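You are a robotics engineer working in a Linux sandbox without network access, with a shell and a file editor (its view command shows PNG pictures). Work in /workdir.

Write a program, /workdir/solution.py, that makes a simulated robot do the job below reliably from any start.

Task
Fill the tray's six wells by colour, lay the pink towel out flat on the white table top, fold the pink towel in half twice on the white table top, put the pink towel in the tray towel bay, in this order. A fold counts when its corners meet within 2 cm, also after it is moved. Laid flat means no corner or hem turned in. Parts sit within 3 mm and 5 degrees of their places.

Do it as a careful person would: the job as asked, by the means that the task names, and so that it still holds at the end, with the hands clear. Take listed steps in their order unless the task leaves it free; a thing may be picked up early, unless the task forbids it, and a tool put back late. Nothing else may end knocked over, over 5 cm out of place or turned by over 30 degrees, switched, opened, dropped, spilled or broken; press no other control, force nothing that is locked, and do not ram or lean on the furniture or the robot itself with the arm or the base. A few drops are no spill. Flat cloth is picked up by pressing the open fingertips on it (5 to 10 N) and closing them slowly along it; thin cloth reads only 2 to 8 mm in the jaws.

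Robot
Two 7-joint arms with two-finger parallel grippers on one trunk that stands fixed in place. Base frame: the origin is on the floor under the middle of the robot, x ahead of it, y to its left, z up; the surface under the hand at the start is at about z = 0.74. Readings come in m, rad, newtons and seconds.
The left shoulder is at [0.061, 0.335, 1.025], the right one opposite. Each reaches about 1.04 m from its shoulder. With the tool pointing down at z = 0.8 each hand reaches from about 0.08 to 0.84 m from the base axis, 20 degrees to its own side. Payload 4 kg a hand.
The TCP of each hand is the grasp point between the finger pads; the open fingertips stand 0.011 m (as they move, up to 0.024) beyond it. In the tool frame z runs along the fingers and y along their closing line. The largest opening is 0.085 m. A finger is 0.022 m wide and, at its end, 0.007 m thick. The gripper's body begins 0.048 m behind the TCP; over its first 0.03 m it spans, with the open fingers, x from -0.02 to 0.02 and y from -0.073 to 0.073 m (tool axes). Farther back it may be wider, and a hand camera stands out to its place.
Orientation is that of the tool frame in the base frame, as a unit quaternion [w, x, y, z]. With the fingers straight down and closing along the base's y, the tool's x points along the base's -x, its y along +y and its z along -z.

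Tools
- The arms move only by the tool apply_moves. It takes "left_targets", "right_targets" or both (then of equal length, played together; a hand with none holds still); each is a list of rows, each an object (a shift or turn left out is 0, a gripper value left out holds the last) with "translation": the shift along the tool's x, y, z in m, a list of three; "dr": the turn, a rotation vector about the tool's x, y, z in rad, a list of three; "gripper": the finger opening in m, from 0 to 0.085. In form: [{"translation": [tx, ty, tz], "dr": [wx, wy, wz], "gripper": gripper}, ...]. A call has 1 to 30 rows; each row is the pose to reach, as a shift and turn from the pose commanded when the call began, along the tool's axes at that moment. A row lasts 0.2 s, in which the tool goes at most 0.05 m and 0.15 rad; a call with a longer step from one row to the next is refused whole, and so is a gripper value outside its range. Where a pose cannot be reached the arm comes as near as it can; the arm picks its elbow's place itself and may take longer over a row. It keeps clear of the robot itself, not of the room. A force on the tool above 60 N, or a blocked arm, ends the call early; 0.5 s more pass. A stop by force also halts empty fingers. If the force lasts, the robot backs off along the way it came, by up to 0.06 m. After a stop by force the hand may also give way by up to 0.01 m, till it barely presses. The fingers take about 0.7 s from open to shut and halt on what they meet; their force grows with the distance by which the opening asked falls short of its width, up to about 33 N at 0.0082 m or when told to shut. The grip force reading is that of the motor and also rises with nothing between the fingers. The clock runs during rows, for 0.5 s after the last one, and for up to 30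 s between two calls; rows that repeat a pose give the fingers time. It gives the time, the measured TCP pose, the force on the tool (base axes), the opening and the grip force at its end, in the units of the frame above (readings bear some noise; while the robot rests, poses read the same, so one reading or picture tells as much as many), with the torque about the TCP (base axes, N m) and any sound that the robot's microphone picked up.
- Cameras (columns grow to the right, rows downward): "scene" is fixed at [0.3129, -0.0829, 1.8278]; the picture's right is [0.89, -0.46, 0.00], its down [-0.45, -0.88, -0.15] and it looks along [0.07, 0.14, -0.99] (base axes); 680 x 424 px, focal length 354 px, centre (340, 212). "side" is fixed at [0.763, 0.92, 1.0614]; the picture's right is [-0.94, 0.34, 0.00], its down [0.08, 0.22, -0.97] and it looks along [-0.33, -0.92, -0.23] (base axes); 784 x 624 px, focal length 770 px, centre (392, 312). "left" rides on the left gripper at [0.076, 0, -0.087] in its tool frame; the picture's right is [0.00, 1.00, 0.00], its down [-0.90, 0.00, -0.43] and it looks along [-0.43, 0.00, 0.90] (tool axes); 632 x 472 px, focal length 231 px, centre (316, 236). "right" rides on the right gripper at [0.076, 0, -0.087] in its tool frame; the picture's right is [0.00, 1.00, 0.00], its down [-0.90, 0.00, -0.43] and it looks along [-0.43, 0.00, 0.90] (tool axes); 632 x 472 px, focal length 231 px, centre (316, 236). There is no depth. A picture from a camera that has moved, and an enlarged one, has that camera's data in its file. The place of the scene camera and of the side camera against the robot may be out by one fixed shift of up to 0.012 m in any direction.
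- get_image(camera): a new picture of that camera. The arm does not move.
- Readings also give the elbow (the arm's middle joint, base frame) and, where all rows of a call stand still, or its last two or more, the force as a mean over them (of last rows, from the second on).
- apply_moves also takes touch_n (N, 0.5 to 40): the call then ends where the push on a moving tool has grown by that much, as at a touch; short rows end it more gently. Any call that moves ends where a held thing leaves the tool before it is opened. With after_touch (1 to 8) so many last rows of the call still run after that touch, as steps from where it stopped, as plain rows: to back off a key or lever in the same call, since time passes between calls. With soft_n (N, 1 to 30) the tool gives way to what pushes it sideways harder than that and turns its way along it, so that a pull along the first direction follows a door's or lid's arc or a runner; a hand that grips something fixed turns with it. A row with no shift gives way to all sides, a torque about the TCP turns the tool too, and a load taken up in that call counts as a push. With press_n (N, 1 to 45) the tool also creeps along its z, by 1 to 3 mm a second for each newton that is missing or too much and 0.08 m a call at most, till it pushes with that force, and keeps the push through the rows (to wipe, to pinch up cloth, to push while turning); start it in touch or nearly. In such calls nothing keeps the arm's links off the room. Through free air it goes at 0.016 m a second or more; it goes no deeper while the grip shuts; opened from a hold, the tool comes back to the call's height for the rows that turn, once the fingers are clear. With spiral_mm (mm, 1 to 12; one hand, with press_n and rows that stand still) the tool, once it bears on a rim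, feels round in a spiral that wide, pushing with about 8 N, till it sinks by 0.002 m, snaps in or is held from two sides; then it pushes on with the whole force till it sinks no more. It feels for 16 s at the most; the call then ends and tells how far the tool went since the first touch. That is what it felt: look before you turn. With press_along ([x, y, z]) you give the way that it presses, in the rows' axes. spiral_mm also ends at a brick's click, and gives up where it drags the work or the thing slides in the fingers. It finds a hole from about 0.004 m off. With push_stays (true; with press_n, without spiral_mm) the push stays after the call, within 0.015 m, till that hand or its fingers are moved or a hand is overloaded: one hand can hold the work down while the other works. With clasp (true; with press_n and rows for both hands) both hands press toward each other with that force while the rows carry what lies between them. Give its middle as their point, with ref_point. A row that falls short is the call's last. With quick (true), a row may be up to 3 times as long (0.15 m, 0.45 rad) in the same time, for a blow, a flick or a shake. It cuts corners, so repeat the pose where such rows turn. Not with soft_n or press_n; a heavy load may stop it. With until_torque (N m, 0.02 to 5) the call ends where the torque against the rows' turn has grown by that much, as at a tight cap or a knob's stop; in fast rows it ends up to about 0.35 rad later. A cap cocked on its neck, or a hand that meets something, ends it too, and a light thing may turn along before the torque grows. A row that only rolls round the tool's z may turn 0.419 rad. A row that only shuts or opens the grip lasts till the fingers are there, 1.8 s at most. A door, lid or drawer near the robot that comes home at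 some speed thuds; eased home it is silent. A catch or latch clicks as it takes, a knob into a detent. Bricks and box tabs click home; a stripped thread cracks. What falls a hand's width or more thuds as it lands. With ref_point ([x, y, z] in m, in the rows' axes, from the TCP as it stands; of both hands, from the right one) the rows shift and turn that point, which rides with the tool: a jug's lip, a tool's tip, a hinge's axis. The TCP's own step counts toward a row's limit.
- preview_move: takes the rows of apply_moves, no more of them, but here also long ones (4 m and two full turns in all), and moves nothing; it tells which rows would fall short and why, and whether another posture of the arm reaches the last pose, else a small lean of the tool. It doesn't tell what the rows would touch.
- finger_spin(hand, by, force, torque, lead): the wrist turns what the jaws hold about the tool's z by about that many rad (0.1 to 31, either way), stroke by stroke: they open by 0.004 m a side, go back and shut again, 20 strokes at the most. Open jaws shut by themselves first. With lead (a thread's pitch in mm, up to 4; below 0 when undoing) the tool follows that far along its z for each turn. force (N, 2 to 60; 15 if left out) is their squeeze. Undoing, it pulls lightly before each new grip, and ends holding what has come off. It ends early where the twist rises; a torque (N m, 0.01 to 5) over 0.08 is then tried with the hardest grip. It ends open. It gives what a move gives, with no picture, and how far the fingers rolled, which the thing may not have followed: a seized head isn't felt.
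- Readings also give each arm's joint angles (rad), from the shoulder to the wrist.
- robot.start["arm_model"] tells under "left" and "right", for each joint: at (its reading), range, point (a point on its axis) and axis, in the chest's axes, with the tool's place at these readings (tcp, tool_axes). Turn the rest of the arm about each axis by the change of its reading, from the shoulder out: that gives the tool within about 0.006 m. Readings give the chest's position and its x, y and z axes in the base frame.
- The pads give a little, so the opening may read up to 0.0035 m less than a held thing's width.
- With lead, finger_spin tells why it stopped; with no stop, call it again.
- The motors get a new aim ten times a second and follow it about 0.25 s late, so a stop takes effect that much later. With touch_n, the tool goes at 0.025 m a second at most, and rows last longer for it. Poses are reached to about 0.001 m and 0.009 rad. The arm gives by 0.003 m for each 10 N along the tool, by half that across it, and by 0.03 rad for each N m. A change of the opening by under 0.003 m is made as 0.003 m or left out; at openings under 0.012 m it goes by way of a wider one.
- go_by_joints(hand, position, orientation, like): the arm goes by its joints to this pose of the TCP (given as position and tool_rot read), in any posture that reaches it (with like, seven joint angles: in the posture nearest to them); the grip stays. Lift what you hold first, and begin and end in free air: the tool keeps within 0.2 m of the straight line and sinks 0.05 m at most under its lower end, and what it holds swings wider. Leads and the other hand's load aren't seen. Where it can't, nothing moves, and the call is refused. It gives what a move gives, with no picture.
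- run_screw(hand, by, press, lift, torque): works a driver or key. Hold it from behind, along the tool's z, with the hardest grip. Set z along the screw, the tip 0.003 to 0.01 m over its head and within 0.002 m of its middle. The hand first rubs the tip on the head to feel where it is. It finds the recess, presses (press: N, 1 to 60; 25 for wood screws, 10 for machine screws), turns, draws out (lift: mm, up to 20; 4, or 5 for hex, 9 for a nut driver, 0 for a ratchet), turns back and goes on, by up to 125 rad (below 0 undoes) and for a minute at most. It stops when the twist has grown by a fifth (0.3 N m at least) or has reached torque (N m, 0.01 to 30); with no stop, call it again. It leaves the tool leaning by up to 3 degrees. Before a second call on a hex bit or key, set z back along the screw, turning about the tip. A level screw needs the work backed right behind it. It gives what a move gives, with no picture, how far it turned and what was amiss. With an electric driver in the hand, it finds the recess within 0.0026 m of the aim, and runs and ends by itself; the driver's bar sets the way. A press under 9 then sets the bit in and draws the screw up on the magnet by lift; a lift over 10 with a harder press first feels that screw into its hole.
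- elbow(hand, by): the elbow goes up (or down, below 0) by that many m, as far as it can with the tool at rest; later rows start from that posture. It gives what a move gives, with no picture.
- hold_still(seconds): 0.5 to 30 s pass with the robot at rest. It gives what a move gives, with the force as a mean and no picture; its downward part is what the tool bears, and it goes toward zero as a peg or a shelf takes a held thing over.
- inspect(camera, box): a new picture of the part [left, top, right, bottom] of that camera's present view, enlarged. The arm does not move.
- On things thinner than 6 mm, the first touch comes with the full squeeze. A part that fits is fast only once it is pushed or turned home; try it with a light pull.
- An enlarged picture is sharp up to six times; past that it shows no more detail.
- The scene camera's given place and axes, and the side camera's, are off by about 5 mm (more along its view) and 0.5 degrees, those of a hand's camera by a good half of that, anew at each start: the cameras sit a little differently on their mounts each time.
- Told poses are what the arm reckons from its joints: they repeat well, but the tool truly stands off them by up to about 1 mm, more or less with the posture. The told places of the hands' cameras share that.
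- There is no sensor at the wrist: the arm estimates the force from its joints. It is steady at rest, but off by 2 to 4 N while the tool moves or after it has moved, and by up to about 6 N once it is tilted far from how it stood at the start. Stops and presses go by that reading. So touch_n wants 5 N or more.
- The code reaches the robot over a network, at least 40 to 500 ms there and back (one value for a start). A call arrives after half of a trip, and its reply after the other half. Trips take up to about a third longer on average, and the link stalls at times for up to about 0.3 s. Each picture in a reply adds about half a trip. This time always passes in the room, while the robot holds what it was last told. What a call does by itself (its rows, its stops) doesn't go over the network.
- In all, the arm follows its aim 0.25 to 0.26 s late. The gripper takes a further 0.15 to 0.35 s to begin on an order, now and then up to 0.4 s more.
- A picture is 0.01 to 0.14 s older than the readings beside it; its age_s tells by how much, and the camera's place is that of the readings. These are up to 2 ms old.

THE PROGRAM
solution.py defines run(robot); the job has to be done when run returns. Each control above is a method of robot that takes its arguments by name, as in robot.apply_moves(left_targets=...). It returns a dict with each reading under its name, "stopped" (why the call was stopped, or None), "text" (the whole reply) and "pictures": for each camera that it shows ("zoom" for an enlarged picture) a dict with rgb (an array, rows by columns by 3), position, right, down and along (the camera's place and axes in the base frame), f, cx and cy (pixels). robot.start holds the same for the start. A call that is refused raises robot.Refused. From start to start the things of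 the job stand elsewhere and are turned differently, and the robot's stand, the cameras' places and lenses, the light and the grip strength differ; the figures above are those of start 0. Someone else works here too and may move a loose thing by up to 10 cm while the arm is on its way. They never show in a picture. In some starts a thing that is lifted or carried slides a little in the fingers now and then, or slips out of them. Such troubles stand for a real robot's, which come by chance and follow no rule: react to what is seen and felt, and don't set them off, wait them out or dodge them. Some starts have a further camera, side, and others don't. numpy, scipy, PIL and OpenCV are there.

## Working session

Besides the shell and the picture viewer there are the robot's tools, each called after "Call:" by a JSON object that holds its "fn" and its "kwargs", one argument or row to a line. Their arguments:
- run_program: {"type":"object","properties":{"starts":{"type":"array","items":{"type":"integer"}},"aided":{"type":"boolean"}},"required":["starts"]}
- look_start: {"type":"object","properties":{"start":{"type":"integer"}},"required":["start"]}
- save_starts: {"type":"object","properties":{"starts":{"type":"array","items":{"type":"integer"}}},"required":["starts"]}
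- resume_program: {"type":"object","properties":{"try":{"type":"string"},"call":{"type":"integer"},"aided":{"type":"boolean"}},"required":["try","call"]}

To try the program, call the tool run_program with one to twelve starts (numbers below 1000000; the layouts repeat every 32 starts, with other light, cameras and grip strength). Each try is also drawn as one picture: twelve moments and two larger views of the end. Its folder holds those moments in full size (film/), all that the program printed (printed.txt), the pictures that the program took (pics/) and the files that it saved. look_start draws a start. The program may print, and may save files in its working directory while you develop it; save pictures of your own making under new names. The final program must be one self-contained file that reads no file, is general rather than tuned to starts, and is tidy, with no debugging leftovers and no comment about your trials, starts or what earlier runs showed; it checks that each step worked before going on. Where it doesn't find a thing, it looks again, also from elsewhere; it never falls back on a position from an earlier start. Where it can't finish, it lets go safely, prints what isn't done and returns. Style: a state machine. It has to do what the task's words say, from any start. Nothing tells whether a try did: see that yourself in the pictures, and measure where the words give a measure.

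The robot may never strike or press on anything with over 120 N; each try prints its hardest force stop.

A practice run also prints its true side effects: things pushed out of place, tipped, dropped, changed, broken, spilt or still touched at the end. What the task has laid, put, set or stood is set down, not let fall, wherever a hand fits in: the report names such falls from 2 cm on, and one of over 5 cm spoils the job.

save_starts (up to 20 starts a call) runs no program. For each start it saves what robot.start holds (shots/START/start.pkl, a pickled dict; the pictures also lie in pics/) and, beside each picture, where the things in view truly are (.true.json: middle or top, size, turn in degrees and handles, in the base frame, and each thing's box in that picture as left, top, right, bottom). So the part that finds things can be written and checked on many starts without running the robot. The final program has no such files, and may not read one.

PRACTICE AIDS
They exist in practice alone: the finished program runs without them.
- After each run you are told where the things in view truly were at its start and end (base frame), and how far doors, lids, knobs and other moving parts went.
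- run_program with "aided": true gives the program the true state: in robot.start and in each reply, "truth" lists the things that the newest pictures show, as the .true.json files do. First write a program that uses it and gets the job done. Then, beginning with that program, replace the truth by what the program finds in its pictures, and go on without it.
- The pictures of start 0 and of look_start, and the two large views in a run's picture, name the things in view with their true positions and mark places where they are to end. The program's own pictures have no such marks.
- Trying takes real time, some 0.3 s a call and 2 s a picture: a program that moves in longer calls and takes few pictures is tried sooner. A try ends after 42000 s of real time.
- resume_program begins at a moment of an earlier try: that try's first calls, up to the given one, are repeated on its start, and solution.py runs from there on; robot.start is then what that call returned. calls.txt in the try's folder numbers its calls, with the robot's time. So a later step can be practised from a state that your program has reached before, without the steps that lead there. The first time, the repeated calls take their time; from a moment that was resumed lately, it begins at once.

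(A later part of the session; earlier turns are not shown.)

View /workdir/dev/m1.png

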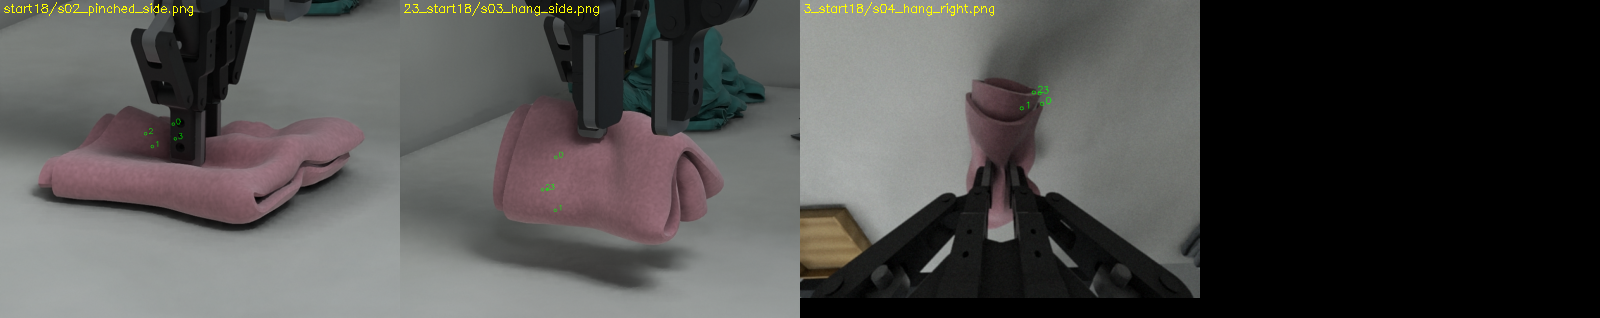

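```bash
cd /workdir; ls dev dev/src; wc -l dev/src/*; cat dev/build.py dev/dbg.py
```

```text
dev:
build.py
cams.py
col.py
dbg.py
e1.py
e10.py
e11.py
e12.py
e13.py
e14.py
e15.py
e16.py
e17.py
e18.py
e19.py
e2.py
e20.py
e3.py
lib0.py
m1.png
m2.png
mont.py
r1.py
show.sh
sol.py
src
summ.py
summ2.py
t1.py
t2.py
t3.py
t4.py
t5.py
t6.py
t7.py
t8.py
util.py
xl.py

dev/src:
00_head.py
10_motion.py
20_vision.py
30_things.py
40_wells.py
90_job.py
   60 dev/src/00_head.py
  191 dev/src/10_motion.py
  238 dev/src/20_vision.py
  296 dev/src/30_things.py
  357 dev/src/40_wells.py
   50 dev/src/90_job.py
 1192 total
import glob,sys
src=''.join(open(f).read() for f in sorted(glob.glob('/workdir/dev/src/*.py')))
open('/workdir/dev/sol.py','w').write(src)
if len(sys.argv)>1:
    open('/workdir/solution.py','w').write(src+''.join('\n\n'+open('/workdir/dev/'+a).read() for a in sys.argv[1:] if a!='final'))
np.set_printoptions(precision=4, suppress=True, linewidth=200)
ROBOT = None
import builtins
def print(*a, **k):
    with open('log.txt', 'a') as f: builtins.print(*a, **k, file=f)
def note(*a):
    print(f"[{JOB.arms.reading['time']:6.1f}]", *[round(float(x), 4) if isinstance(x, (float, np.floating)) else x for x in a])
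class Spy:
    def __init__(self, robot):
        self._r = robot; self.start = robot.start; self.Refused = robot.Refused; self.truth = {}; self.n = 0
        self._see(robot.start)
    def _see(self, r):
        for t in r.get('truth', []) or []: self.truth[t['name']] = t
    def __getattr__(self, name):
        def call(**k):
            r = getattr(self._r, name)(**k); self.n += 1; self._see(r)
            snd = [l for l in r['text'].split('\n') if 'sound' in l.lower() or 'heard' in l.lower()]
            if snd: print('   SOUND', self.n, snd)
            if r.get('stopped') and 'as much as was asked' not in r['stopped']: print('   STOP', self.n, r['stopped'])
            if 'out of reach' in r['text']: print('   REACH', self.n, [l for l in r['text'].split('\n') if 'out of reach' in l])
            return r
        return call
def terr(part):
    t = [v for k, v in ROBOT.truth.items() if k.startswith(part.kind.colour)]
    if not t: return ''
    t = t[0]
    return 'err ' + str(((part.at(part.kind.height / 2) - t['centre']) * 1000).round(1)) + (' TILT %s' % t['tilt'] if t['tilt'] else '')
```

```bash
cd /workdir/dev; cat src/00_head.py src/10_motion.py
```

```text
"""Fill the tray's wells by colour, lay the towel flat, fold it twice and put it in the bay.

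The job is a state machine (see Job.STATES). Every place that a hand goes to is
measured in pictures of the present start; only the shapes and colours of the
things and the robot's own build are known beforehand. Units: m, rad, N, s.
"""
import functools
import itertools
import math
from dataclasses import dataclass

import cv2
import numpy as np
from scipy.optimize import least_squares
from scipy.spatial.transform import Rotation

HANDS = ("left", "right")
UP = np.array([0.0, 0.0, 1.0])
TABLE_Z = 0.74


class Setback(Exception):
    """A step did not work; the state machine decides how to go on."""


def unit(v):
    v = np.asarray(v, float)
    return v / np.maximum(np.linalg.norm(v, axis=-1, keepdims=True), 1e-12)


def norm(v):
    return np.linalg.norm(v, axis=-1)


def at_height(xy, z):
    xy = np.asarray(xy, float)[..., :2]
    return np.concatenate([xy, np.broadcast_to(z, xy.shape[:-1])[..., None]], -1)


def heading(angle):
    return np.stack([np.cos(angle), np.sin(angle)], -1)


def angle_of(v):
    return math.atan2(v[1], v[0])


def left_of(v):
    """The level vector a quarter turn anticlockwise from v."""
    return np.stack([-v[..., 1], v[..., 0]], -1)


def nearest_turn(angle, to, period=2 * math.pi):
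    """The angle, changed by whole periods to lie nearest to another."""
    return to + (angle - to + period / 2) % period - period / 2


def turn_about(rotvec):
    return Rotation.from_rotvec(rotvec).as_matrix()


# ------------------------------------------------------------------ the arms

TOOL_DOWN = np.diag([-1.0, 1.0, -1.0])
FULL_OPEN = 0.085
ROW_TIME = 0.2
MAX_ROWS = 30
WRIST_TO_TCP = 0.309
WRIST_RANGE = (0.262, 0.718)      # distance of the wrist from the shoulder
YAW_RANGE = math.radians(135)     # to either side of the last joint's middle


def tip_length(opening):
    """How far the fingertips stand beyond the TCP; they swing on links."""
    return math.sqrt(0.057 ** 2 - (opening / 2 - 0.006) ** 2) - 0.0327


def hand_boxes(opening):
    """The hand as boxes in the tool frame: an array of (low corner, high corner)."""
    gap, tip = opening / 2, tip_length(opening)
    finger = [((-0.011, gap, tip - 0.010), (0.011, gap + 0.008, tip)),
              ((-0.011, gap, tip - 0.036), (0.011, gap + 0.015, tip - 0.010)),
              ((-0.020, gap, -0.05), (0.020, min(gap + 0.042, 0.074), tip - 0.036))]
    mirrored = [((a[0], -b[1], a[2]), (b[0], -a[1], b[2])) for a, b in finger]
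    rest = [((-0.022, -0.074, -0.085), (0.022, 0.074, -0.048)),
            ((-0.047, -0.047, -0.300), (0.047, 0.047, -0.075)),
            ((-0.072, -0.018, -0.115), (-0.030, 0.018, -0.072)),
            ((0.040, -0.020, -0.125), (0.105, 0.020, -0.072))]
    return np.array(finger + mirrored + rest)


class Pose:
    """A place of the TCP. The tool points down, turned by yaw about the vertical
    (not wrapped), then leant so that the fingers point along the level vector lean."""

    def __init__(self, xyz, yaw, lean=(0.0, 0.0), grip=None):
        self.xyz = np.array(xyz, float)
        self.yaw = float(yaw)
        self.lean = np.array(lean, float)
        self.grip = grip

    @classmethod
    def of(cls, xyz, rot, near_yaw):
        z = rot[:, 2]
        lean = unit(z[:2]) * math.atan2(norm(z[:2]), -z[2])
        level = turn_about([lean[1], -lean[0], 0.0]).T @ rot @ TOOL_DOWN
        return cls(xyz, nearest_turn(angle_of(level[:, 0]), near_yaw), lean)

    def rot(self):
        return turn_about([self.lean[1], -self.lean[0], 0.0]) @ turn_about(UP * self.yaw) @ TOOL_DOWN

    def but(self, xyz=None, z=None, by=0.0, yaw=None, lean=None, grip=None):
        xyz = self.xyz if xyz is None else xyz
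        return Pose((xyz if z is None else at_height(xyz, z)) + np.asarray(by),
                    self.yaw if yaw is None else yaw, self.lean if lean is None else lean, grip)

    def towards(self, other, share):
        return Pose(self.xyz + share * (other.xyz - self.xyz), self.yaw + share * (other.yaw - self.yaw),
                    self.lean + share * (other.lean - self.lean), other.grip)

    def turn_to(self, other):
        return math.hypot(other.yaw - self.yaw, norm(other.lean - self.lean))

    def clearance(self, opening, points):
        """The distance of each point from the hand."""
        local = ((points - self.xyz) @ self.rot)[:, None]
        boxes = hand_boxes(opening)
        return norm(np.maximum(np.maximum(boxes[:, 0] - local, local - boxes[:, 1]), 0)).min(1)


class Arms:
    """Moves the hands along paths of poses and keeps their latest readings."""

    def __init__(self, robot):
        self.robot = robot
        self.reading = robot.start
        chest = np.array(robot.start["chest position"])
        self.shoulder = {h: chest + robot.start["arm_model"][h]["point"][1] for h in HANDS}
        self.opening = {h: FULL_OPEN for h in HANDS}
        self.aim = {}
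        for h in HANDS:
            self.forget_aim(h)

    def pose(self, hand):
        """The measured pose."""
        w, x, y, z = self.reading[hand + "_tool_rot"]
        near = self.aim[hand].yaw if hand in self.aim else self.yaw_by_joints(hand)
        return Pose.of(self.reading[hand + "_position"], Rotation.from_quat([x, y, z, w]).as_matrix(), near)

    def yaw_by_joints(self, hand):
        roll = self.reading[hand + "_joint angles"][6] * (-1 if hand == "left" else 1)
        return self.middle_yaw(hand, self.reading[hand + "_position"]) + roll

    def forget_aim(self, hand):
        self.aim.pop(hand, None)
        self.aim[hand] = self.pose(hand)

    def width(self, hand):
        return self.reading[hand + "_grip_width"]

    def middle_yaw(self, hand, xy):
        """The yaw at which the last joint is in the middle of its range."""
        return angle_of(np.asarray(xy)[:2] - self.shoulder[hand][:2]) - math.pi

    def reaches(self, hand, pose):
        wrist = pose.xyz - WRIST_TO_TCP * pose.rot[:, 2]
        return (WRIST_RANGE[0] <= norm(wrist - self.shoulder[hand]) <= WRIST_RANGE[1]
                and abs(pose.yaw - self.middle_yaw(hand, wrist)) <= YAW_RANGE)

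    def leant_into_reach(self, hand, pose):
        """The pose, leant as little as it takes for the arm to get there."""
        outward = unit((pose.xyz - self.shoulder[hand])[:2])
        for lean in sorted(np.arange(-0.5, 1.1, 0.04), key=abs):
            leant = pose.but(lean=pose.lean + lean * outward, grip=pose.grip)
            if self.reaches(hand, leant):
                return leant
        return pose

    def move(self, paths, speed=0.24, rest=0, **options):
        """Goes through the poses given for each hand, all hands in step. Returns why
        it was stopped, or None; a pose that is not reached counts as a stop."""
        tracks = self._tracks({h: p if isinstance(p, list) else [p] for h, p in paths.items()}, speed, rest)
        count = len(next(iter(tracks.values())))
        start = 0
        while start < count:
            end = start + 1
            while end < min(count, start + MAX_ROWS) and all(
                    self.aim[h].turn_to(t[end]) < 2.9 for h, t in tracks.items()):
                end += 1
            stopped = self._play({h: t[start:end] for h, t in tracks.items()}, options)
            if stopped:
                return stopped
            start = end
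        return None

    def _tracks(self, paths, speed, rest):
        tracks = {h: [] for h in paths}
        last = {h: self.aim[h] for h in paths}
        for goals in zip(*paths.values()):
            goals = dict(zip(paths, goals))
            rows = max(max(norm(g.xyz - last[h].xyz) / (speed * ROW_TIME), last[h].turn_to(g) / 0.14)
                       for h, g in goals.items())
            rows = max(1, math.ceil(rows))
            for h, goal in goals.items():
                tracks[h] += [last[h].towards(goal, (i + 1) / rows) for i in range(rows)]
            last = goals
        return {h: t + t[-1:] * rest for h, t in tracks.items()}

    def _play(self, tracks, options):
        targets = {}
        for h, track in tracks.items():
            aim = self.aim[h]
            rows = targets[h + "_targets"] = []
            for pose in track:
                rows.append({"translation": (aim.rot.T @ (pose.xyz - aim.xyz)).tolist(),
                             "dr": Rotation.from_matrix(aim.rot.T @ pose.rot).as_rotvec().tolist()})
                if pose.grip is not None:
                    rows[-1]["gripper"] = self.opening[h] = float(np.clip(pose.grip, 0, FULL_OPEN))
        self.reading = self.robot.apply_moves(**targets, **options)
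        stopped = self.reading["stopped"]
        if not stopped and "out of reach" in self.reading["text"]:
            stopped = "out of reach"
        for h, track in tracks.items():
            measured = self.pose(h) if stopped else Pose.of(self.pose(h).xyz, self.pose(h).rot, track[-1].yaw)
            settled = not stopped and not options and norm(measured.xyz - track[-1].xyz) < 0.002
            self.aim[h] = track[-1].towards(measured, 0.3 if settled else 1.0)
        return stopped

    def go(self, paths, **options):
        """A move that has to get to its end."""
        stopped = self.move(paths, **options)
        if stopped:
            raise Setback("a move was stopped: " + stopped)

    def grip(self, hand, opening):
        return self.move({hand: self.aim[hand].but(grip=opening)})

    def swing(self, hand, pose):
        """Goes through free air by the joints and ends with the elbow up."""
        side = -1 if hand == "left" else 1
        middle = self.middle_yaw(hand, pose.xyz)
        like = [side * (middle + math.pi), 0.5, 0.0, 1.5, 0.0, 1.1, side * (pose.yaw - middle)]
        x, y, z, w = Rotation.from_matrix(pose.rot).as_quat().tolist()
        try:
            self.reading = self.robot.go_by_joints(hand=hand, position=pose.xyz.tolist(),
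                                                   orientation=[w, x, y, z], like=like)
        except self.robot.Refused as refusal:
            raise Setback(f"the {hand} arm finds no way: {refusal}") from None
        self.forget_aim(hand)
```

```bash
cd /workdir/dev; cat src/20_vision.py src/30_things.py
```

```text
# ------------------------------------------------------------------ the cameras

# Hue (degrees) and saturation of the log colour ratios, after white balance: the range
# of the hue, then the least saturation where a gloss pales it, the usual least and the most.
COLOURS = {"green": (135, 205, 0.12, 0.22, 9.0), "orange": (44, 68, 0.30, 0.74, 9.0),
           "red": (4, 42, 0.30, 0.66, 9.0), "blue": (215, 264, 0.12, 0.30, 9.0),
           "purple": (266, 325, 0.12, 0.21, 9.0), "wood": (60, 88, 0.30, 0.36, 0.88),
           "pink": (-14, 38, 0.14, 0.19, 0.72)}


def colour_terms(rgb, white):
    """Hue, saturation and log brightness of pixels, against the table's white."""
    r, g, b = np.moveaxis(np.log((rgb + 2.0) / (white + 2.0)), -1, 0)
    across, along = r - g, 1.155 * ((r + g) / 2 - b)
    return (np.degrees(np.arctan2(along, across)) + 30) % 360 - 30, np.hypot(across, along), (r + g + b) / 3


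def has_colour(terms, colour, pale=False):
    hue, saturation, brightness = terms
    if colour == "black":
        return (brightness < (-0.7 if pale else -0.9)) & (saturation < (0.42 if pale else 0.36))
    hue_from, hue_to, palest, least, most = COLOURS[colour]
    return (hue > hue_from) & (hue < hue_to) & (saturation > (palest if pale else least)) & (saturation < most)


class View:
    """One picture with its camera. mount is the camera's own small shift and turn."""

    def __init__(self, picture, white, mount=np.zeros(6)):
        self.rgb = cv2.GaussianBlur(picture["rgb"].astype(np.float32), (0, 0), 0.8)
        self.height, self.width = self.rgb.shape[:2]
        self.f = picture["f"]
        self.centre = np.array([picture["cx"], picture["cy"]], float)
        self.told_place = np.array(picture["position"], float)
        self.told_axes = np.array([picture["right"], picture["down"], picture["along"]], float).T
        self.white = white
        self.hidden = np.zeros((self.height, self.width), np.uint8)
        self.remount(mount)

    def remount(self, mount):
        self.place = self.told_place + self.told_axes @ mount[:3]
        self.axes = self.told_axes @ turn_about(mount[3:])

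    def project(self, points):
        local = (points - self.place) @ self.axes
        return self.centre + self.f * local[..., :2] / np.maximum(local[..., 2:], 1e-3)

    def rays(self, pixels):
        return at_height((pixels - self.centre) / self.f, 1.0) @ self.axes.T

    def on_level(self, pixels, z):
        rays = self.rays(pixels)
        return self.place + rays * (z - self.place[2]) / np.minimum(rays[..., 2:], -1e-3)

    def sample(self, image, pixels, outside=0.0):
        """Values of an image of this view at pixels (any shape that ends in 2)."""
        flat = np.clip(pixels.reshape(-1, 2) - 0.5, -9, 9999).astype(np.float32)
        flat = np.pad(flat, ((0, -len(flat) % 512), (0, 0))).reshape(-1, 512, 2)
        values = cv2.remap(image, flat, None, cv2.INTER_LINEAR, borderValue=(outside,) * 4)
        return values.reshape(-1, *image.shape[2:])[:pixels.size // 2].reshape(*pixels.shape[:-1], *image.shape[2:])

    def sees(self, pixels):
        return self.sample(self.hidden, pixels, outside=255) == 0

    def covered_by(self, pieces, margin=0):
        """The pixels that convex pieces in front of the camera take up."""
        covered = np.zeros((self.height, self.width), np.uint8)
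        for piece in pieces:
            hull = cv2.convexHull(np.clip(self.project(piece), -2e4, 2e4).astype(np.int32))
            cv2.fillConvexPoly(covered, hull, 255)
            if margin:
                cv2.polylines(covered, [hull], True, 255, 2 * margin)
        return covered

    def hide(self, pieces, margin=0):
        """Marks what convex pieces take up as not to be used."""
        self.hidden |= self.covered_by(pieces, margin)

    def hide_hand(self, pose, opening):
        for box in hand_boxes(opening)[:-1]:
            corners = np.array(list(itertools.product(*np.maximum(box, [-1, -1, -0.09]).T)))
            points = pose.xyz + corners @ pose.rot.T
            if ((points - self.place) @ self.axes[:, 2]).min() > 0.005:
                self.hide([points], margin=round(self.f * 0.015))

    def terms(self):
        return colour_terms(self.rgb, self.white)

    def mask(self, colour):
        return (has_colour(self.terms, colour) & (self.hidden == 0)).astype(np.float32)

    def balance(self, table_z):
        """Takes the white from the bare table, where enough of it is in view."""
        pixels = np.stack(np.meshgrid(np.arange(4, self.width, 8), np.arange(4, self.height, 8)), -1) + 0.5
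        ground = self.on_level(pixels, table_z)
        rgb = self.sample(self.rgb, pixels)
        bare = self.sees(pixels) & (np.abs(ground[..., 0] - 0.58) < 0.3) & (np.abs(ground[..., 1]) < 0.45)
        if self.white is None:
            bare &= rgb.max(-1) < 1.45 * rgb.min(-1)
            self.white = np.median(rgb[bare] if bare.sum() > 50 else rgb.reshape(-1, 3), 0)
        _, saturation, brightness = colour_terms(rgb, self.white)
        bare &= (saturation < 0.15) & (brightness > -0.6)
        if bare.mean() > 0.12:
            self.white = np.median(rgb[bare], 0)

    def edges(self, colour, pixels, normals, reach):
        """Looks along the outward normals for the edge at which the colour ends. Returns how
        far from the pixels that is, whether an edge was found, and whether one could be."""
        half = max(2, round(self.f / 200))
        steps = np.arange(-reach - half - 1, reach + half + 2)
        line = pixels[:, None] + steps[:, None] * normals[:, None]
        aside = left_of(normals)[:, None] * half / 4
        rgb = sum(self.sample(self.rgb, line + k * aside) for k in range(-2, 3)) / 5
        seen = self.sees(line)
        coloured = np.cumsum(has_colour(colour_terms(rgb, self.white), colour, pale=True), 1)
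        slope = norm(np.gradient(rgb, axis=1))
        at = np.arange(half + 1, len(steps) - half - 1)
        inside = (coloured[:, at - 1] - coloured[:, at - half - 1]) / half
        outside = (coloured[:, at + half + 1] - coloured[:, at + 1]) / half
        peak = (slope[:, at] >= slope[:, at - 1]) & (slope[:, at] > slope[:, at + 1]) & seen[:, at]
        quality = peak * slope[:, at] / (slope[:, at] + 4) * inside * (1 - 0.6 * outside)
        best = (quality * np.exp(-(steps[at] / reach) ** 2)).argmax(1)
        rows = np.arange(len(pixels))
        before, top, after = (slope[rows, at[best] + k] for k in (-1, 0, 1))
        offset = steps[at[best]] + 0.5 * (after - before) / np.maximum(2 * top - before - after, 1e-6)
        return offset, quality[rows, best] > 0.17, seen[:, len(steps) // 2]


class Eyes:
    """Takes pictures with the hand cameras and the scene camera."""

    def __init__(self, robot, arms):
        self.robot, self.arms = robot, arms
        self.table_z = TABLE_Z
        self.mount = {h: np.zeros(6) for h in (*HANDS, "scene")}
        self.whole = {}

    def _view(self, camera, picture):
        view = View(picture, self.whole[camera].white if camera in self.whole else None, self.mount[camera])
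        if camera in HANDS:
            view.hide_hand(self.arms.pose(camera), self.arms.width(camera))
        return view

    def look(self, camera):
        view = self._view(camera, self.robot.get_image(camera=camera)["pictures"][camera])
        view.balance(self.table_z)
        self.whole[camera] = view
        return view

    def close_up(self, whole, camera, points, margin=12):
        """An enlarged picture of the points, from where the whole view was taken."""
        pixels = whole.project(np.asarray(points).reshape(-1, 3))
        size = np.array([whole.width, whole.height])
        span = size * np.clip(((np.ptp(pixels, axis=0) + 2 * margin) / size).max(), 1 / 5, 1)
        corner = np.clip((pixels.min(0) + pixels.max(0) - span) / 2, 0, size - span)
        box = [int(v) for v in (*corner, *(corner + span))]
        return self._view(camera, self.robot.inspect(camera=camera, box=box)["pictures"]["zoom"])


def resample(outline, count):
    """Evenly spaced places on a closed polygon: the edge each lies on and how far along it."""
    lengths = norm(np.roll(outline, -1, 0) - outline)
    ends = np.cumsum(lengths)
    at = (np.arange(count) + 0.5) / count * ends[-1]
    edge = np.searchsorted(ends, at)
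    return edge, 1 - (ends[edge] - at) / lengths[edge]


def silhouette(view, pieces, covers=(), count=110):
    """Points on the outline of convex pieces, clear of those that only cover them, and the
    outline's normals in the picture."""
    pixels = [view.project(p).astype(np.float32) for p in (*pieces, *covers)]
    hulls = [cv2.convexHull(p, returnPoints=False)[:, 0] for p in pixels]
    points, normals = [], []
    for k, (piece, flat, hull) in enumerate(zip(pieces, pixels, hulls)):
        edge, share = resample(flat[hull], count // len(pieces))
        a, b = hull[edge], np.roll(hull, -1)[edge]
        point = piece[a] + share[:, None] * (piece[b] - piece[a])
        normal = left_of(unit(flat[b] - flat[a]))
        normal *= np.sign(((flat[a] - flat[hull].mean(0)) * normal).sum(1, keepdims=True))
        free = [all(cv2.pointPolygonTest(pixels[j][hulls[j]], tuple(p), True) < -2
                    for j in range(len(pixels)) if j != k) for p in view.project(point).tolist()]
        points.append(point[free])
        normals.append(normal[free])
    return np.vstack(points), np.vstack(normals)


def fit_outline(view, outline, foot, rot, freedoms, reach):
    """Shifts and turns a rigid thing till its outline lies on the edges of its colours.

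    outline(foot, rot) lists (colour, points, normals); each of the freedoms is a shift
    and a turn about the foot, as large as the doubt in it; reach is how far off the
    outline may be at first. Returns the new foot and rot and the share that fits."""
    freedoms = np.asarray(freedoms, float)
    per_metre = view.f / norm(foot - view.place)
    fine = max(0.6, 0.00025 * per_metre)
    amounts = np.zeros(len(freedoms))
    fitting = 0.0
    for scale in (1.0, 1.0, 0.6, 0.35, 0.2, 0.1, 0.0):
        search = max(3, round(scale * reach * per_metre), round(4 * fine))
        twist = amounts @ freedoms
        origin = foot + twist[:3]
        slopes, offsets, visible = [], [], 0
        for colour, points, normals in outline(origin, turn_about(twist[3:]) @ rot):
            if len(points):
                pixels = view.project(points)
                offset, found, seen = view.edges(colour, pixels, normals, search)
                moved = points + 0.01 * (freedoms[:, None, :3] + np.cross(freedoms[:, None, 3:], points - origin))
                slopes.append((100 * (view.project(moved) - pixels) * normals).sum(-1).T[found])
                offsets.append(offset[found])
                visible += seen.sum()
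        if sum(map(len, offsets)) < 8:
            return foot, rot, 0.0
        slopes, offsets = np.vstack(slopes), np.concatenate(offsets)
        step = np.zeros(len(freedoms))
        for width in np.geomspace(max(fine, search / 2), max(fine, search / 6), 4):
            weights = 0.25 / width ** 2 / (1 + ((offsets - slopes @ step) / width) ** 2) ** 2
            step = np.linalg.solve((slopes.T * weights) @ slopes + np.eye(len(step)),
                                   (slopes.T * weights) @ offsets - amounts)
        amounts = amounts + step
        fitting = (np.abs(offsets - slopes @ step) < 2.5 * fine).sum() / max(visible, 20)
    twist = amounts @ freedoms
    return foot + twist[:3], turn_about(twist[3:]) @ rot, fitting


def shifts(directions, doubt):
    return [np.r_[np.asarray(d) * doubt, 0, 0, 0] for d in directions]


def turns(axes, doubt, pivot=np.zeros(3)):
    """Freedoms to turn about a pivot, which is given from the foot."""
    return [np.r_[np.cross(pivot, a), a] * doubt for a in axes]


LEVEL = np.eye(3)[:2]


# ------------------------------------------------------------------ the parts and the tray

@dataclass(frozen=True)
class Kind:
    """A part's shape: radii at heights above its foot, as far as it has its colour."""
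    colour: str
    profile: tuple
    height: float
    grip_at: float      # height of the place that is taken between the pads
    plain_at: tuple     # heights without a label

    @property
    def radius(self):
        return max(r for r, _ in self.profile)

    @property
    def has_head(self):
        return self.colour == "purple"

    @property
    def flat_top(self):
        return self.profile[-1][1] == self.height

    @property
    def grip_width(self):
        return 2 * (HEAD_RADIUS if self.has_head else self.radius)


HEAD_RADIUS, HEAD_AT, HEAD_HALF = 0.009, 0.104, 0.025
HEAD_PROFILE = ((0.005, -0.018), (0.009, -0.014), (0.009, 0.014), (0.005, 0.018))
KINDS = {k.colour: k for k in (
    Kind("green", ((.026, 0), (.027, .001), (.027, .045), (.026, .046)), .046, .037, (.008, .025, .042)),
    Kind("orange", ((.019, 0), (.020, .001), (.020, .0485), (.0185, .050)), .050, .038, (.006, .040, .048)),
    Kind("black", ((.0155, 0), (.0165, .001), (.0165, .0505), (.015, .052)), .052, .039, (.007, .042, .050)),
    Kind("red", ((.010, 0), (.011, .001), (.011, .0595), (.009, .062)), .062, .044, (.008, .045, .058)),
    Kind("blue", ((.013, 0), (.014, .001), (.014, .062), (.012, .069)), .086, .050, (.006, .016, .056)),
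    Kind("purple", ((.005, 0), (.006, .001), (.006, .088)), .113, .091, (.030, .050, .070, .104)))}

TRAY_HEIGHT = 0.024
TRAY_FLOOR = 0.005
RING_WIDTH = 0.006
TRAY_HALF = np.array([0.109, 0.152])    # along the row of wells, and from the bay to the wells
BAY_SHIFT = -0.044
BAY_HALF = 0.101
CIRCLE = heading(np.linspace(0, 2 * math.pi, 48, endpoint=False))


class Part:
    """A part at a place; the z of rot is its axis, the x that of the roller's head."""

    def __init__(self, kind, foot, rot=np.eye(3)):
        self.kind, self.foot, self.rot = kind, np.array(foot, float), rot

    def at(self, height):
        return self.foot + height * self.rot[:, 2]

    @property
    def tilt(self):
        return math.acos(np.clip(self.rot[2, 2], -1, 1))

    def pieces(self):
        pieces = [np.vstack([at_height(CIRCLE * r, z) for r, z in self.kind.profile])]
        if self.kind.has_head:
            head = np.vstack([at_height(CIRCLE * r, x) for r, x in HEAD_PROFILE])
            pieces.append(head[:, [2, 0, 1]] + UP * HEAD_AT)
        return [self.foot + p @ self.rot.T for p in pieces]

    def cap(self):
        """The piece that stands on the coloured body, if there is one."""
        radius, body_top = self.kind.profile[-1]
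        if self.kind.has_head or self.kind.flat_top:
            return []
        return [self.foot + np.vstack([at_height(CIRCLE * radius, z) for z in (body_top, self.kind.height)]) @ self.rot.T]

    def surface(self):
        """Points all over the part and under its overhang, for keeping clear of it."""
        kind = self.kind
        heights = np.linspace(0, kind.height, round(kind.height / 0.008))
        points = [at_height(CIRCLE[::3] * kind.radius, z) for z in heights]
        if kind.has_head:
            points += [at_height(CIRCLE[::12] * HEAD_RADIUS, x)[:, [2, 0, 1]] + UP * z
                       for x in np.linspace(-HEAD_HALF, HEAD_HALF, 7) for z in (HEAD_AT, 0.08, 0.055)]
        return self.foot + np.vstack(points) @ self.rot.T

    def fitted(self, view, freedoms, reach, above=0.0):
        """The part as its outline above a level fits the picture best, and the share of it that fits."""
        def outline(foot, rot):
            part = Part(self.kind, foot, rot)
            points, normals = silhouette(view, part.pieces(), part.cap())
            return [(self.kind.colour, points[points[:, 2] > above], normals[points[:, 2] > above])]
        foot, rot, share = fit_outline(view, outline, self.foot, self.rot, freedoms, reach)
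        return Part(self.kind, foot, rot), share

    def best_fitted(self, view, freedoms, offsets):
        """The best of several fits that begin at offsets from here."""
        fits = [Part(self.kind, self.foot + offset, self.rot).fitted(view, freedoms, 0.005) for offset in offsets]
        return max(fits, key=lambda fit: fit[1] - 8 * norm(fit[0].foot - self.foot))

    def overlap(self, view):
        """How well the part's outline and its colour cover each other near it, 0 to 1."""
        drawn = view.covered_by(self.pieces())
        rim = max(2, round(0.006 * view.f / norm(self.foot - view.place)))
        around = (cv2.dilate(drawn, np.ones((2 * rim + 1,) * 2)) > drawn) & (view.hidden == 0)
        drawn = drawn > view.covered_by(self.cap())
        inside = drawn & (view.hidden == 0)
        mask = view.mask(self.kind.colour)
        return max(0.0, (mask[inside].sum() - mask[around].sum()) / max(inside.sum(), 0.5 * drawn.sum(), 1))


def standing_scores(view, kind, feet):
    """For each foot, how much the view looks as if the part stood there (NaN if hidden).
    The top counts most, since a glossy side seen from above mirrors the table."""
    mask = view.mask(kind.colour)
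    facing = at_height(unit((view.place - feet)[:, :2]), 0.0)[:, None]
    aside = at_height(left_of(facing), 0.0)

    def ring(degrees, radius, heights):
        turn = heading(np.radians(degrees))
        around = feet[:, None] + radius * (turn[:, :1] * facing + turn[:, 1:] * aside)
        return view.project(np.concatenate([around + UP * z for z in heights], 1))
    inner = [ring([-40, 0, 40], 0.8 * kind.radius, kind.plain_at)]
    outer = [ring([-90, 90], kind.radius + 0.007, kind.plain_at[:3])]
    if kind.flat_top:
        inner.append(ring(range(0, 360, 20), kind.radius - 0.003, [kind.height]))
        outer.append(ring(range(105, 256, 30), kind.radius + 0.005, [kind.height]))
    inner, outer = np.concatenate(inner, 1), np.concatenate(outer, 1)
    scores = view.sample(mask, inner).mean(1) - view.sample(mask, outer).mean(1)
    return np.where(view.sees(inner).mean(1) > 0.8, scores, np.nan)


def find_standing(views, kind, feet):
    """The standing part among the given feet that the views agree on best, or None."""
    scores = np.array([standing_scores(v, kind, feet) for v in views])
    agreed = np.nansum(scores, 0) / (np.isfinite(scores).sum(0) + 0.3)
    best = agreed.argmax()
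    if agreed[best] < 0.25:
        return None
    able = [v for v, s in zip(views, scores) if s[best] > 0.2]
    view = min(able, key=lambda v: norm(v.place - feet[best]) / v.f)
    part = Part(kind, feet[best])
    if not kind.flat_top:
        sight = at_height(unit((feet[best] - view.place)[:2]), 0.0)
        spins = np.arange(0, math.pi, math.pi / 12) if kind.has_head else [0.0]

        def likeness(part):
            return sum(part.overlap(v) for v in able)
        part = max((Part(kind, part.foot, turn_about(UP * s)) for s in spins), key=likeness)
        part = max((Part(kind, part.foot + d * sight, part.rot) for d in np.arange(-0.021, 0.022, 0.003)), key=likeness)
    part, _ = part.fitted(view, shifts(LEVEL, 0.004) + turns([UP], 0.3 * kind.has_head), 0.005)
    return part if part.overlap(view) > 0.2 else None


def grid(low, high, step):
    xs, ys = (np.arange(a, b, step) for a, b in zip(low, high))
    return np.stack(np.meshgrid(xs, ys, indexing="ij"), -1)


class Tray:
    """The tray: the middle of its top, its turn, and each well's place on it by colour."""

    def __init__(self, top, rot, wells):
        self.top, self.rot, self.wells = np.array(top, float), rot, wells

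    def place(self, xy, z=0.0):
        return self.top + at_height(xy, z) @ self.rot.T

    def well(self, colour):
        return self.place(self.wells[colour])

    def seat(self, colour):
        return self.place(self.wells[colour], TRAY_FLOOR - TRAY_HEIGHT)

    def ring(self, colour, wider=0.0):
        return self.place(self.wells[colour] + CIRCLE * (KINDS[colour].radius + RING_WIDTH + wider))

    def rings(self):
        return np.vstack([self.ring(c) for c in self.wells])

    def covers(self, points, margin=0.0):
        return (np.abs(((at_height(points, 0.0) - self.top) @ self.rot)[..., :2]) < TRAY_HALF + margin).all(-1)

    def ring_outline(self, view, colour):
        points = self.ring(colour)
        pixels = view.project(points)
        normals = left_of(unit(np.roll(pixels, -1, 0) - np.roll(pixels, 1, 0)))
        return points, normals * np.sign(((pixels - pixels.mean(0)) * normals).sum())

    def fitted(self, view, reach, colours=None, rise=0.0):
        """The tray as its rings fit the picture best, and the share of them that fits."""
        def outline(top, rot):
            return [(c, *Tray(top, rot, self.wells).ring_outline(view, c)) for c in colours or self.wells]
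        middle = self.rings().mean(0) - self.top
        freedoms = shifts(LEVEL, reach) + shifts([UP], rise) + turns([UP], 5 * reach, middle)
        top, rot, share = fit_outline(view, outline, self.top, self.rot, freedoms, reach)
        return Tray(top, rot, self.wells), share

    def followed(self, view, reach=0.014):
        """Like fitted, for a tray that may have slid some way."""
        steps = at_height(grid((-reach, -reach), (reach, reach), 0.002).reshape(-1, 2), 0.0)
        score = -norm(steps)
        for colour in self.wells:
            inside, outside = (view.sample(view.mask(colour), view.project(self.ring(colour, wider) + steps[:, None]))
                               for wider in (-0.003, 0.003))
            score += (inside * (1 - outside)).sum(1)
        return Tray(self.top + steps[score.argmax()], self.rot, self.wells).fitted(view, 0.004)


def plan_map(views, colour, places, z):
    """For each place on a level, the share of the views that show the colour there."""
    shown = seen = 0
    for view in views:
        pixels = view.project(at_height(places, z))
        shown = shown + view.sample(view.mask(colour), pixels)
        seen = seen + view.sees(pixels)
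    return (shown / np.maximum(seen, 1)).astype(np.float32)


def largest_patch(mask):
    count, labels, stats, _ = cv2.connectedComponentsWithStats(mask.astype(np.uint8))
    return labels == 1 + stats[1:, cv2.CC_STAT_AREA].argmax() if count > 1 else np.zeros(mask.shape, bool)


def find_tray(views, table_z, wells=None):
    """The tray by its wood, and the wells by their coloured rings unless they are known."""
    step, top_z = 0.002, table_z + TRAY_HEIGHT
    places = grid((0.15, -0.5), (0.95, 0.7), step)
    wood = cv2.morphologyEx((plan_map(views, "wood", places, top_z) > 0.4).astype(np.uint8),
                            cv2.MORPH_CLOSE, np.ones((3, 3)))
    wood = largest_patch(wood)
    if wood.sum() < 50:
        return None
    middle, sides, degrees = cv2.minAreaRect((places[wood] * 1000).astype(np.float32))
    if np.abs(np.sort(sides) / 2000 - TRAY_HALF).max() > 0.012:
        return None
    rot = turn_about(UP * math.radians(degrees + (90 if sides[0] > sides[1] else 0)))
    tray = Tray(at_height(np.array(middle) / 1000, top_z), rot, wells or {})
    strip = grid((-TRAY_HALF[0], BAY_SHIFT + BAY_HALF), TRAY_HALF, step)

    def colours_on(spots):
        return {c: plan_map(views, c, tray.place(spots), top_z) for c in KINDS}
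    ends = [colours_on(strip), colours_on(-strip)]
    amounts = [sum(np.sqrt(m.sum()) for m in end.values()) for end in ends]
    if amounts[1] > amounts[0]:
        tray.rot = rot @ turn_about(UP * math.pi)
    if not wells:
        for colour, shown in ends[int(amounts[1] > amounts[0])].items():
            radius = (KINDS[colour].radius + RING_WIDTH) / step
            distance = norm(grid((-25, -25), (26, 26), 1))
            disc, around = distance < radius, np.abs(distance - radius - 2) < 1.5
            match = cv2.filter2D(shown, -1, disc / disc.sum() - around / around.sum(), borderType=cv2.BORDER_CONSTANT)
            if match.max() < 0.25:
                return None
            tray.wells[colour] = strip[np.unravel_index(match.argmax(), match.shape)]
    return tray


def calibrate(views, tray):
    """Finds the camera's seat on its mount, the tray's height and the wells' exact places
    from views of the rings from several sides. Returns mount, tray and the misfit."""
    colours = list(tray.wells)
    edges = []
    for view in views:
        pixels, which = [], []
        near, _ = tray.followed(view)
        for k, colour in enumerate(colours):
            alone, share = near.fitted(view, 0.004, [colour], rise=0.008)
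            points, normals = alone.ring_outline(view, colour)
            offset, found, _ = view.edges(colour, view.project(points), normals, 4)
            if share > 0.5:
                pixels.append((view.project(points) + offset[:, None] * normals)[found])
                which += [k] * found.sum()
        if pixels:
            edges.append((view, np.vstack(pixels), np.array(which)))
    if len(edges) < 3 or len(set(np.concatenate([which for _, _, which in edges]))) < len(colours):
        raise Setback("the wells' rings are not seen well enough")
    radii = np.array([KINDS[c].radius + RING_WIDTH for c in colours])
    doubts = np.r_[[0.003] * 3, [0.006] * 3, 0.0003, 0.0003, [0.01] * 2 * len(colours)]
    first = np.array([tray.well(c)[:2] for c in colours])

    def misfits(x):
        values = x * doubts
        centres = first + values[8:].reshape(-1, 2)
        result = []
        for view, pixels, which in edges:
            view.remount(values[:6])
            ground = view.on_level(pixels, tray.top[2] + values[6])[:, :2]
            result.append((norm(ground - centres[which]) - radii[which] - values[7]) / 0.0005)
        return np.concatenate(result + [x])
    solution = least_squares(misfits, np.zeros(len(doubts)), loss="soft_l1")
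    values = solution.x * doubts
    centres = at_height(first + values[8:].reshape(-1, 2), 0.0)
    shift = at_height((centres[:, :2] - first).mean(0), values[6])
    wells = dict(zip(colours, ((centres - at_height(tray.top + shift, 0.0)) @ tray.rot)[:, :2]))
    return values[:6], Tray(tray.top + shift, tray.rot, wells), 0.0005 * np.median(np.abs(solution.fun))
```

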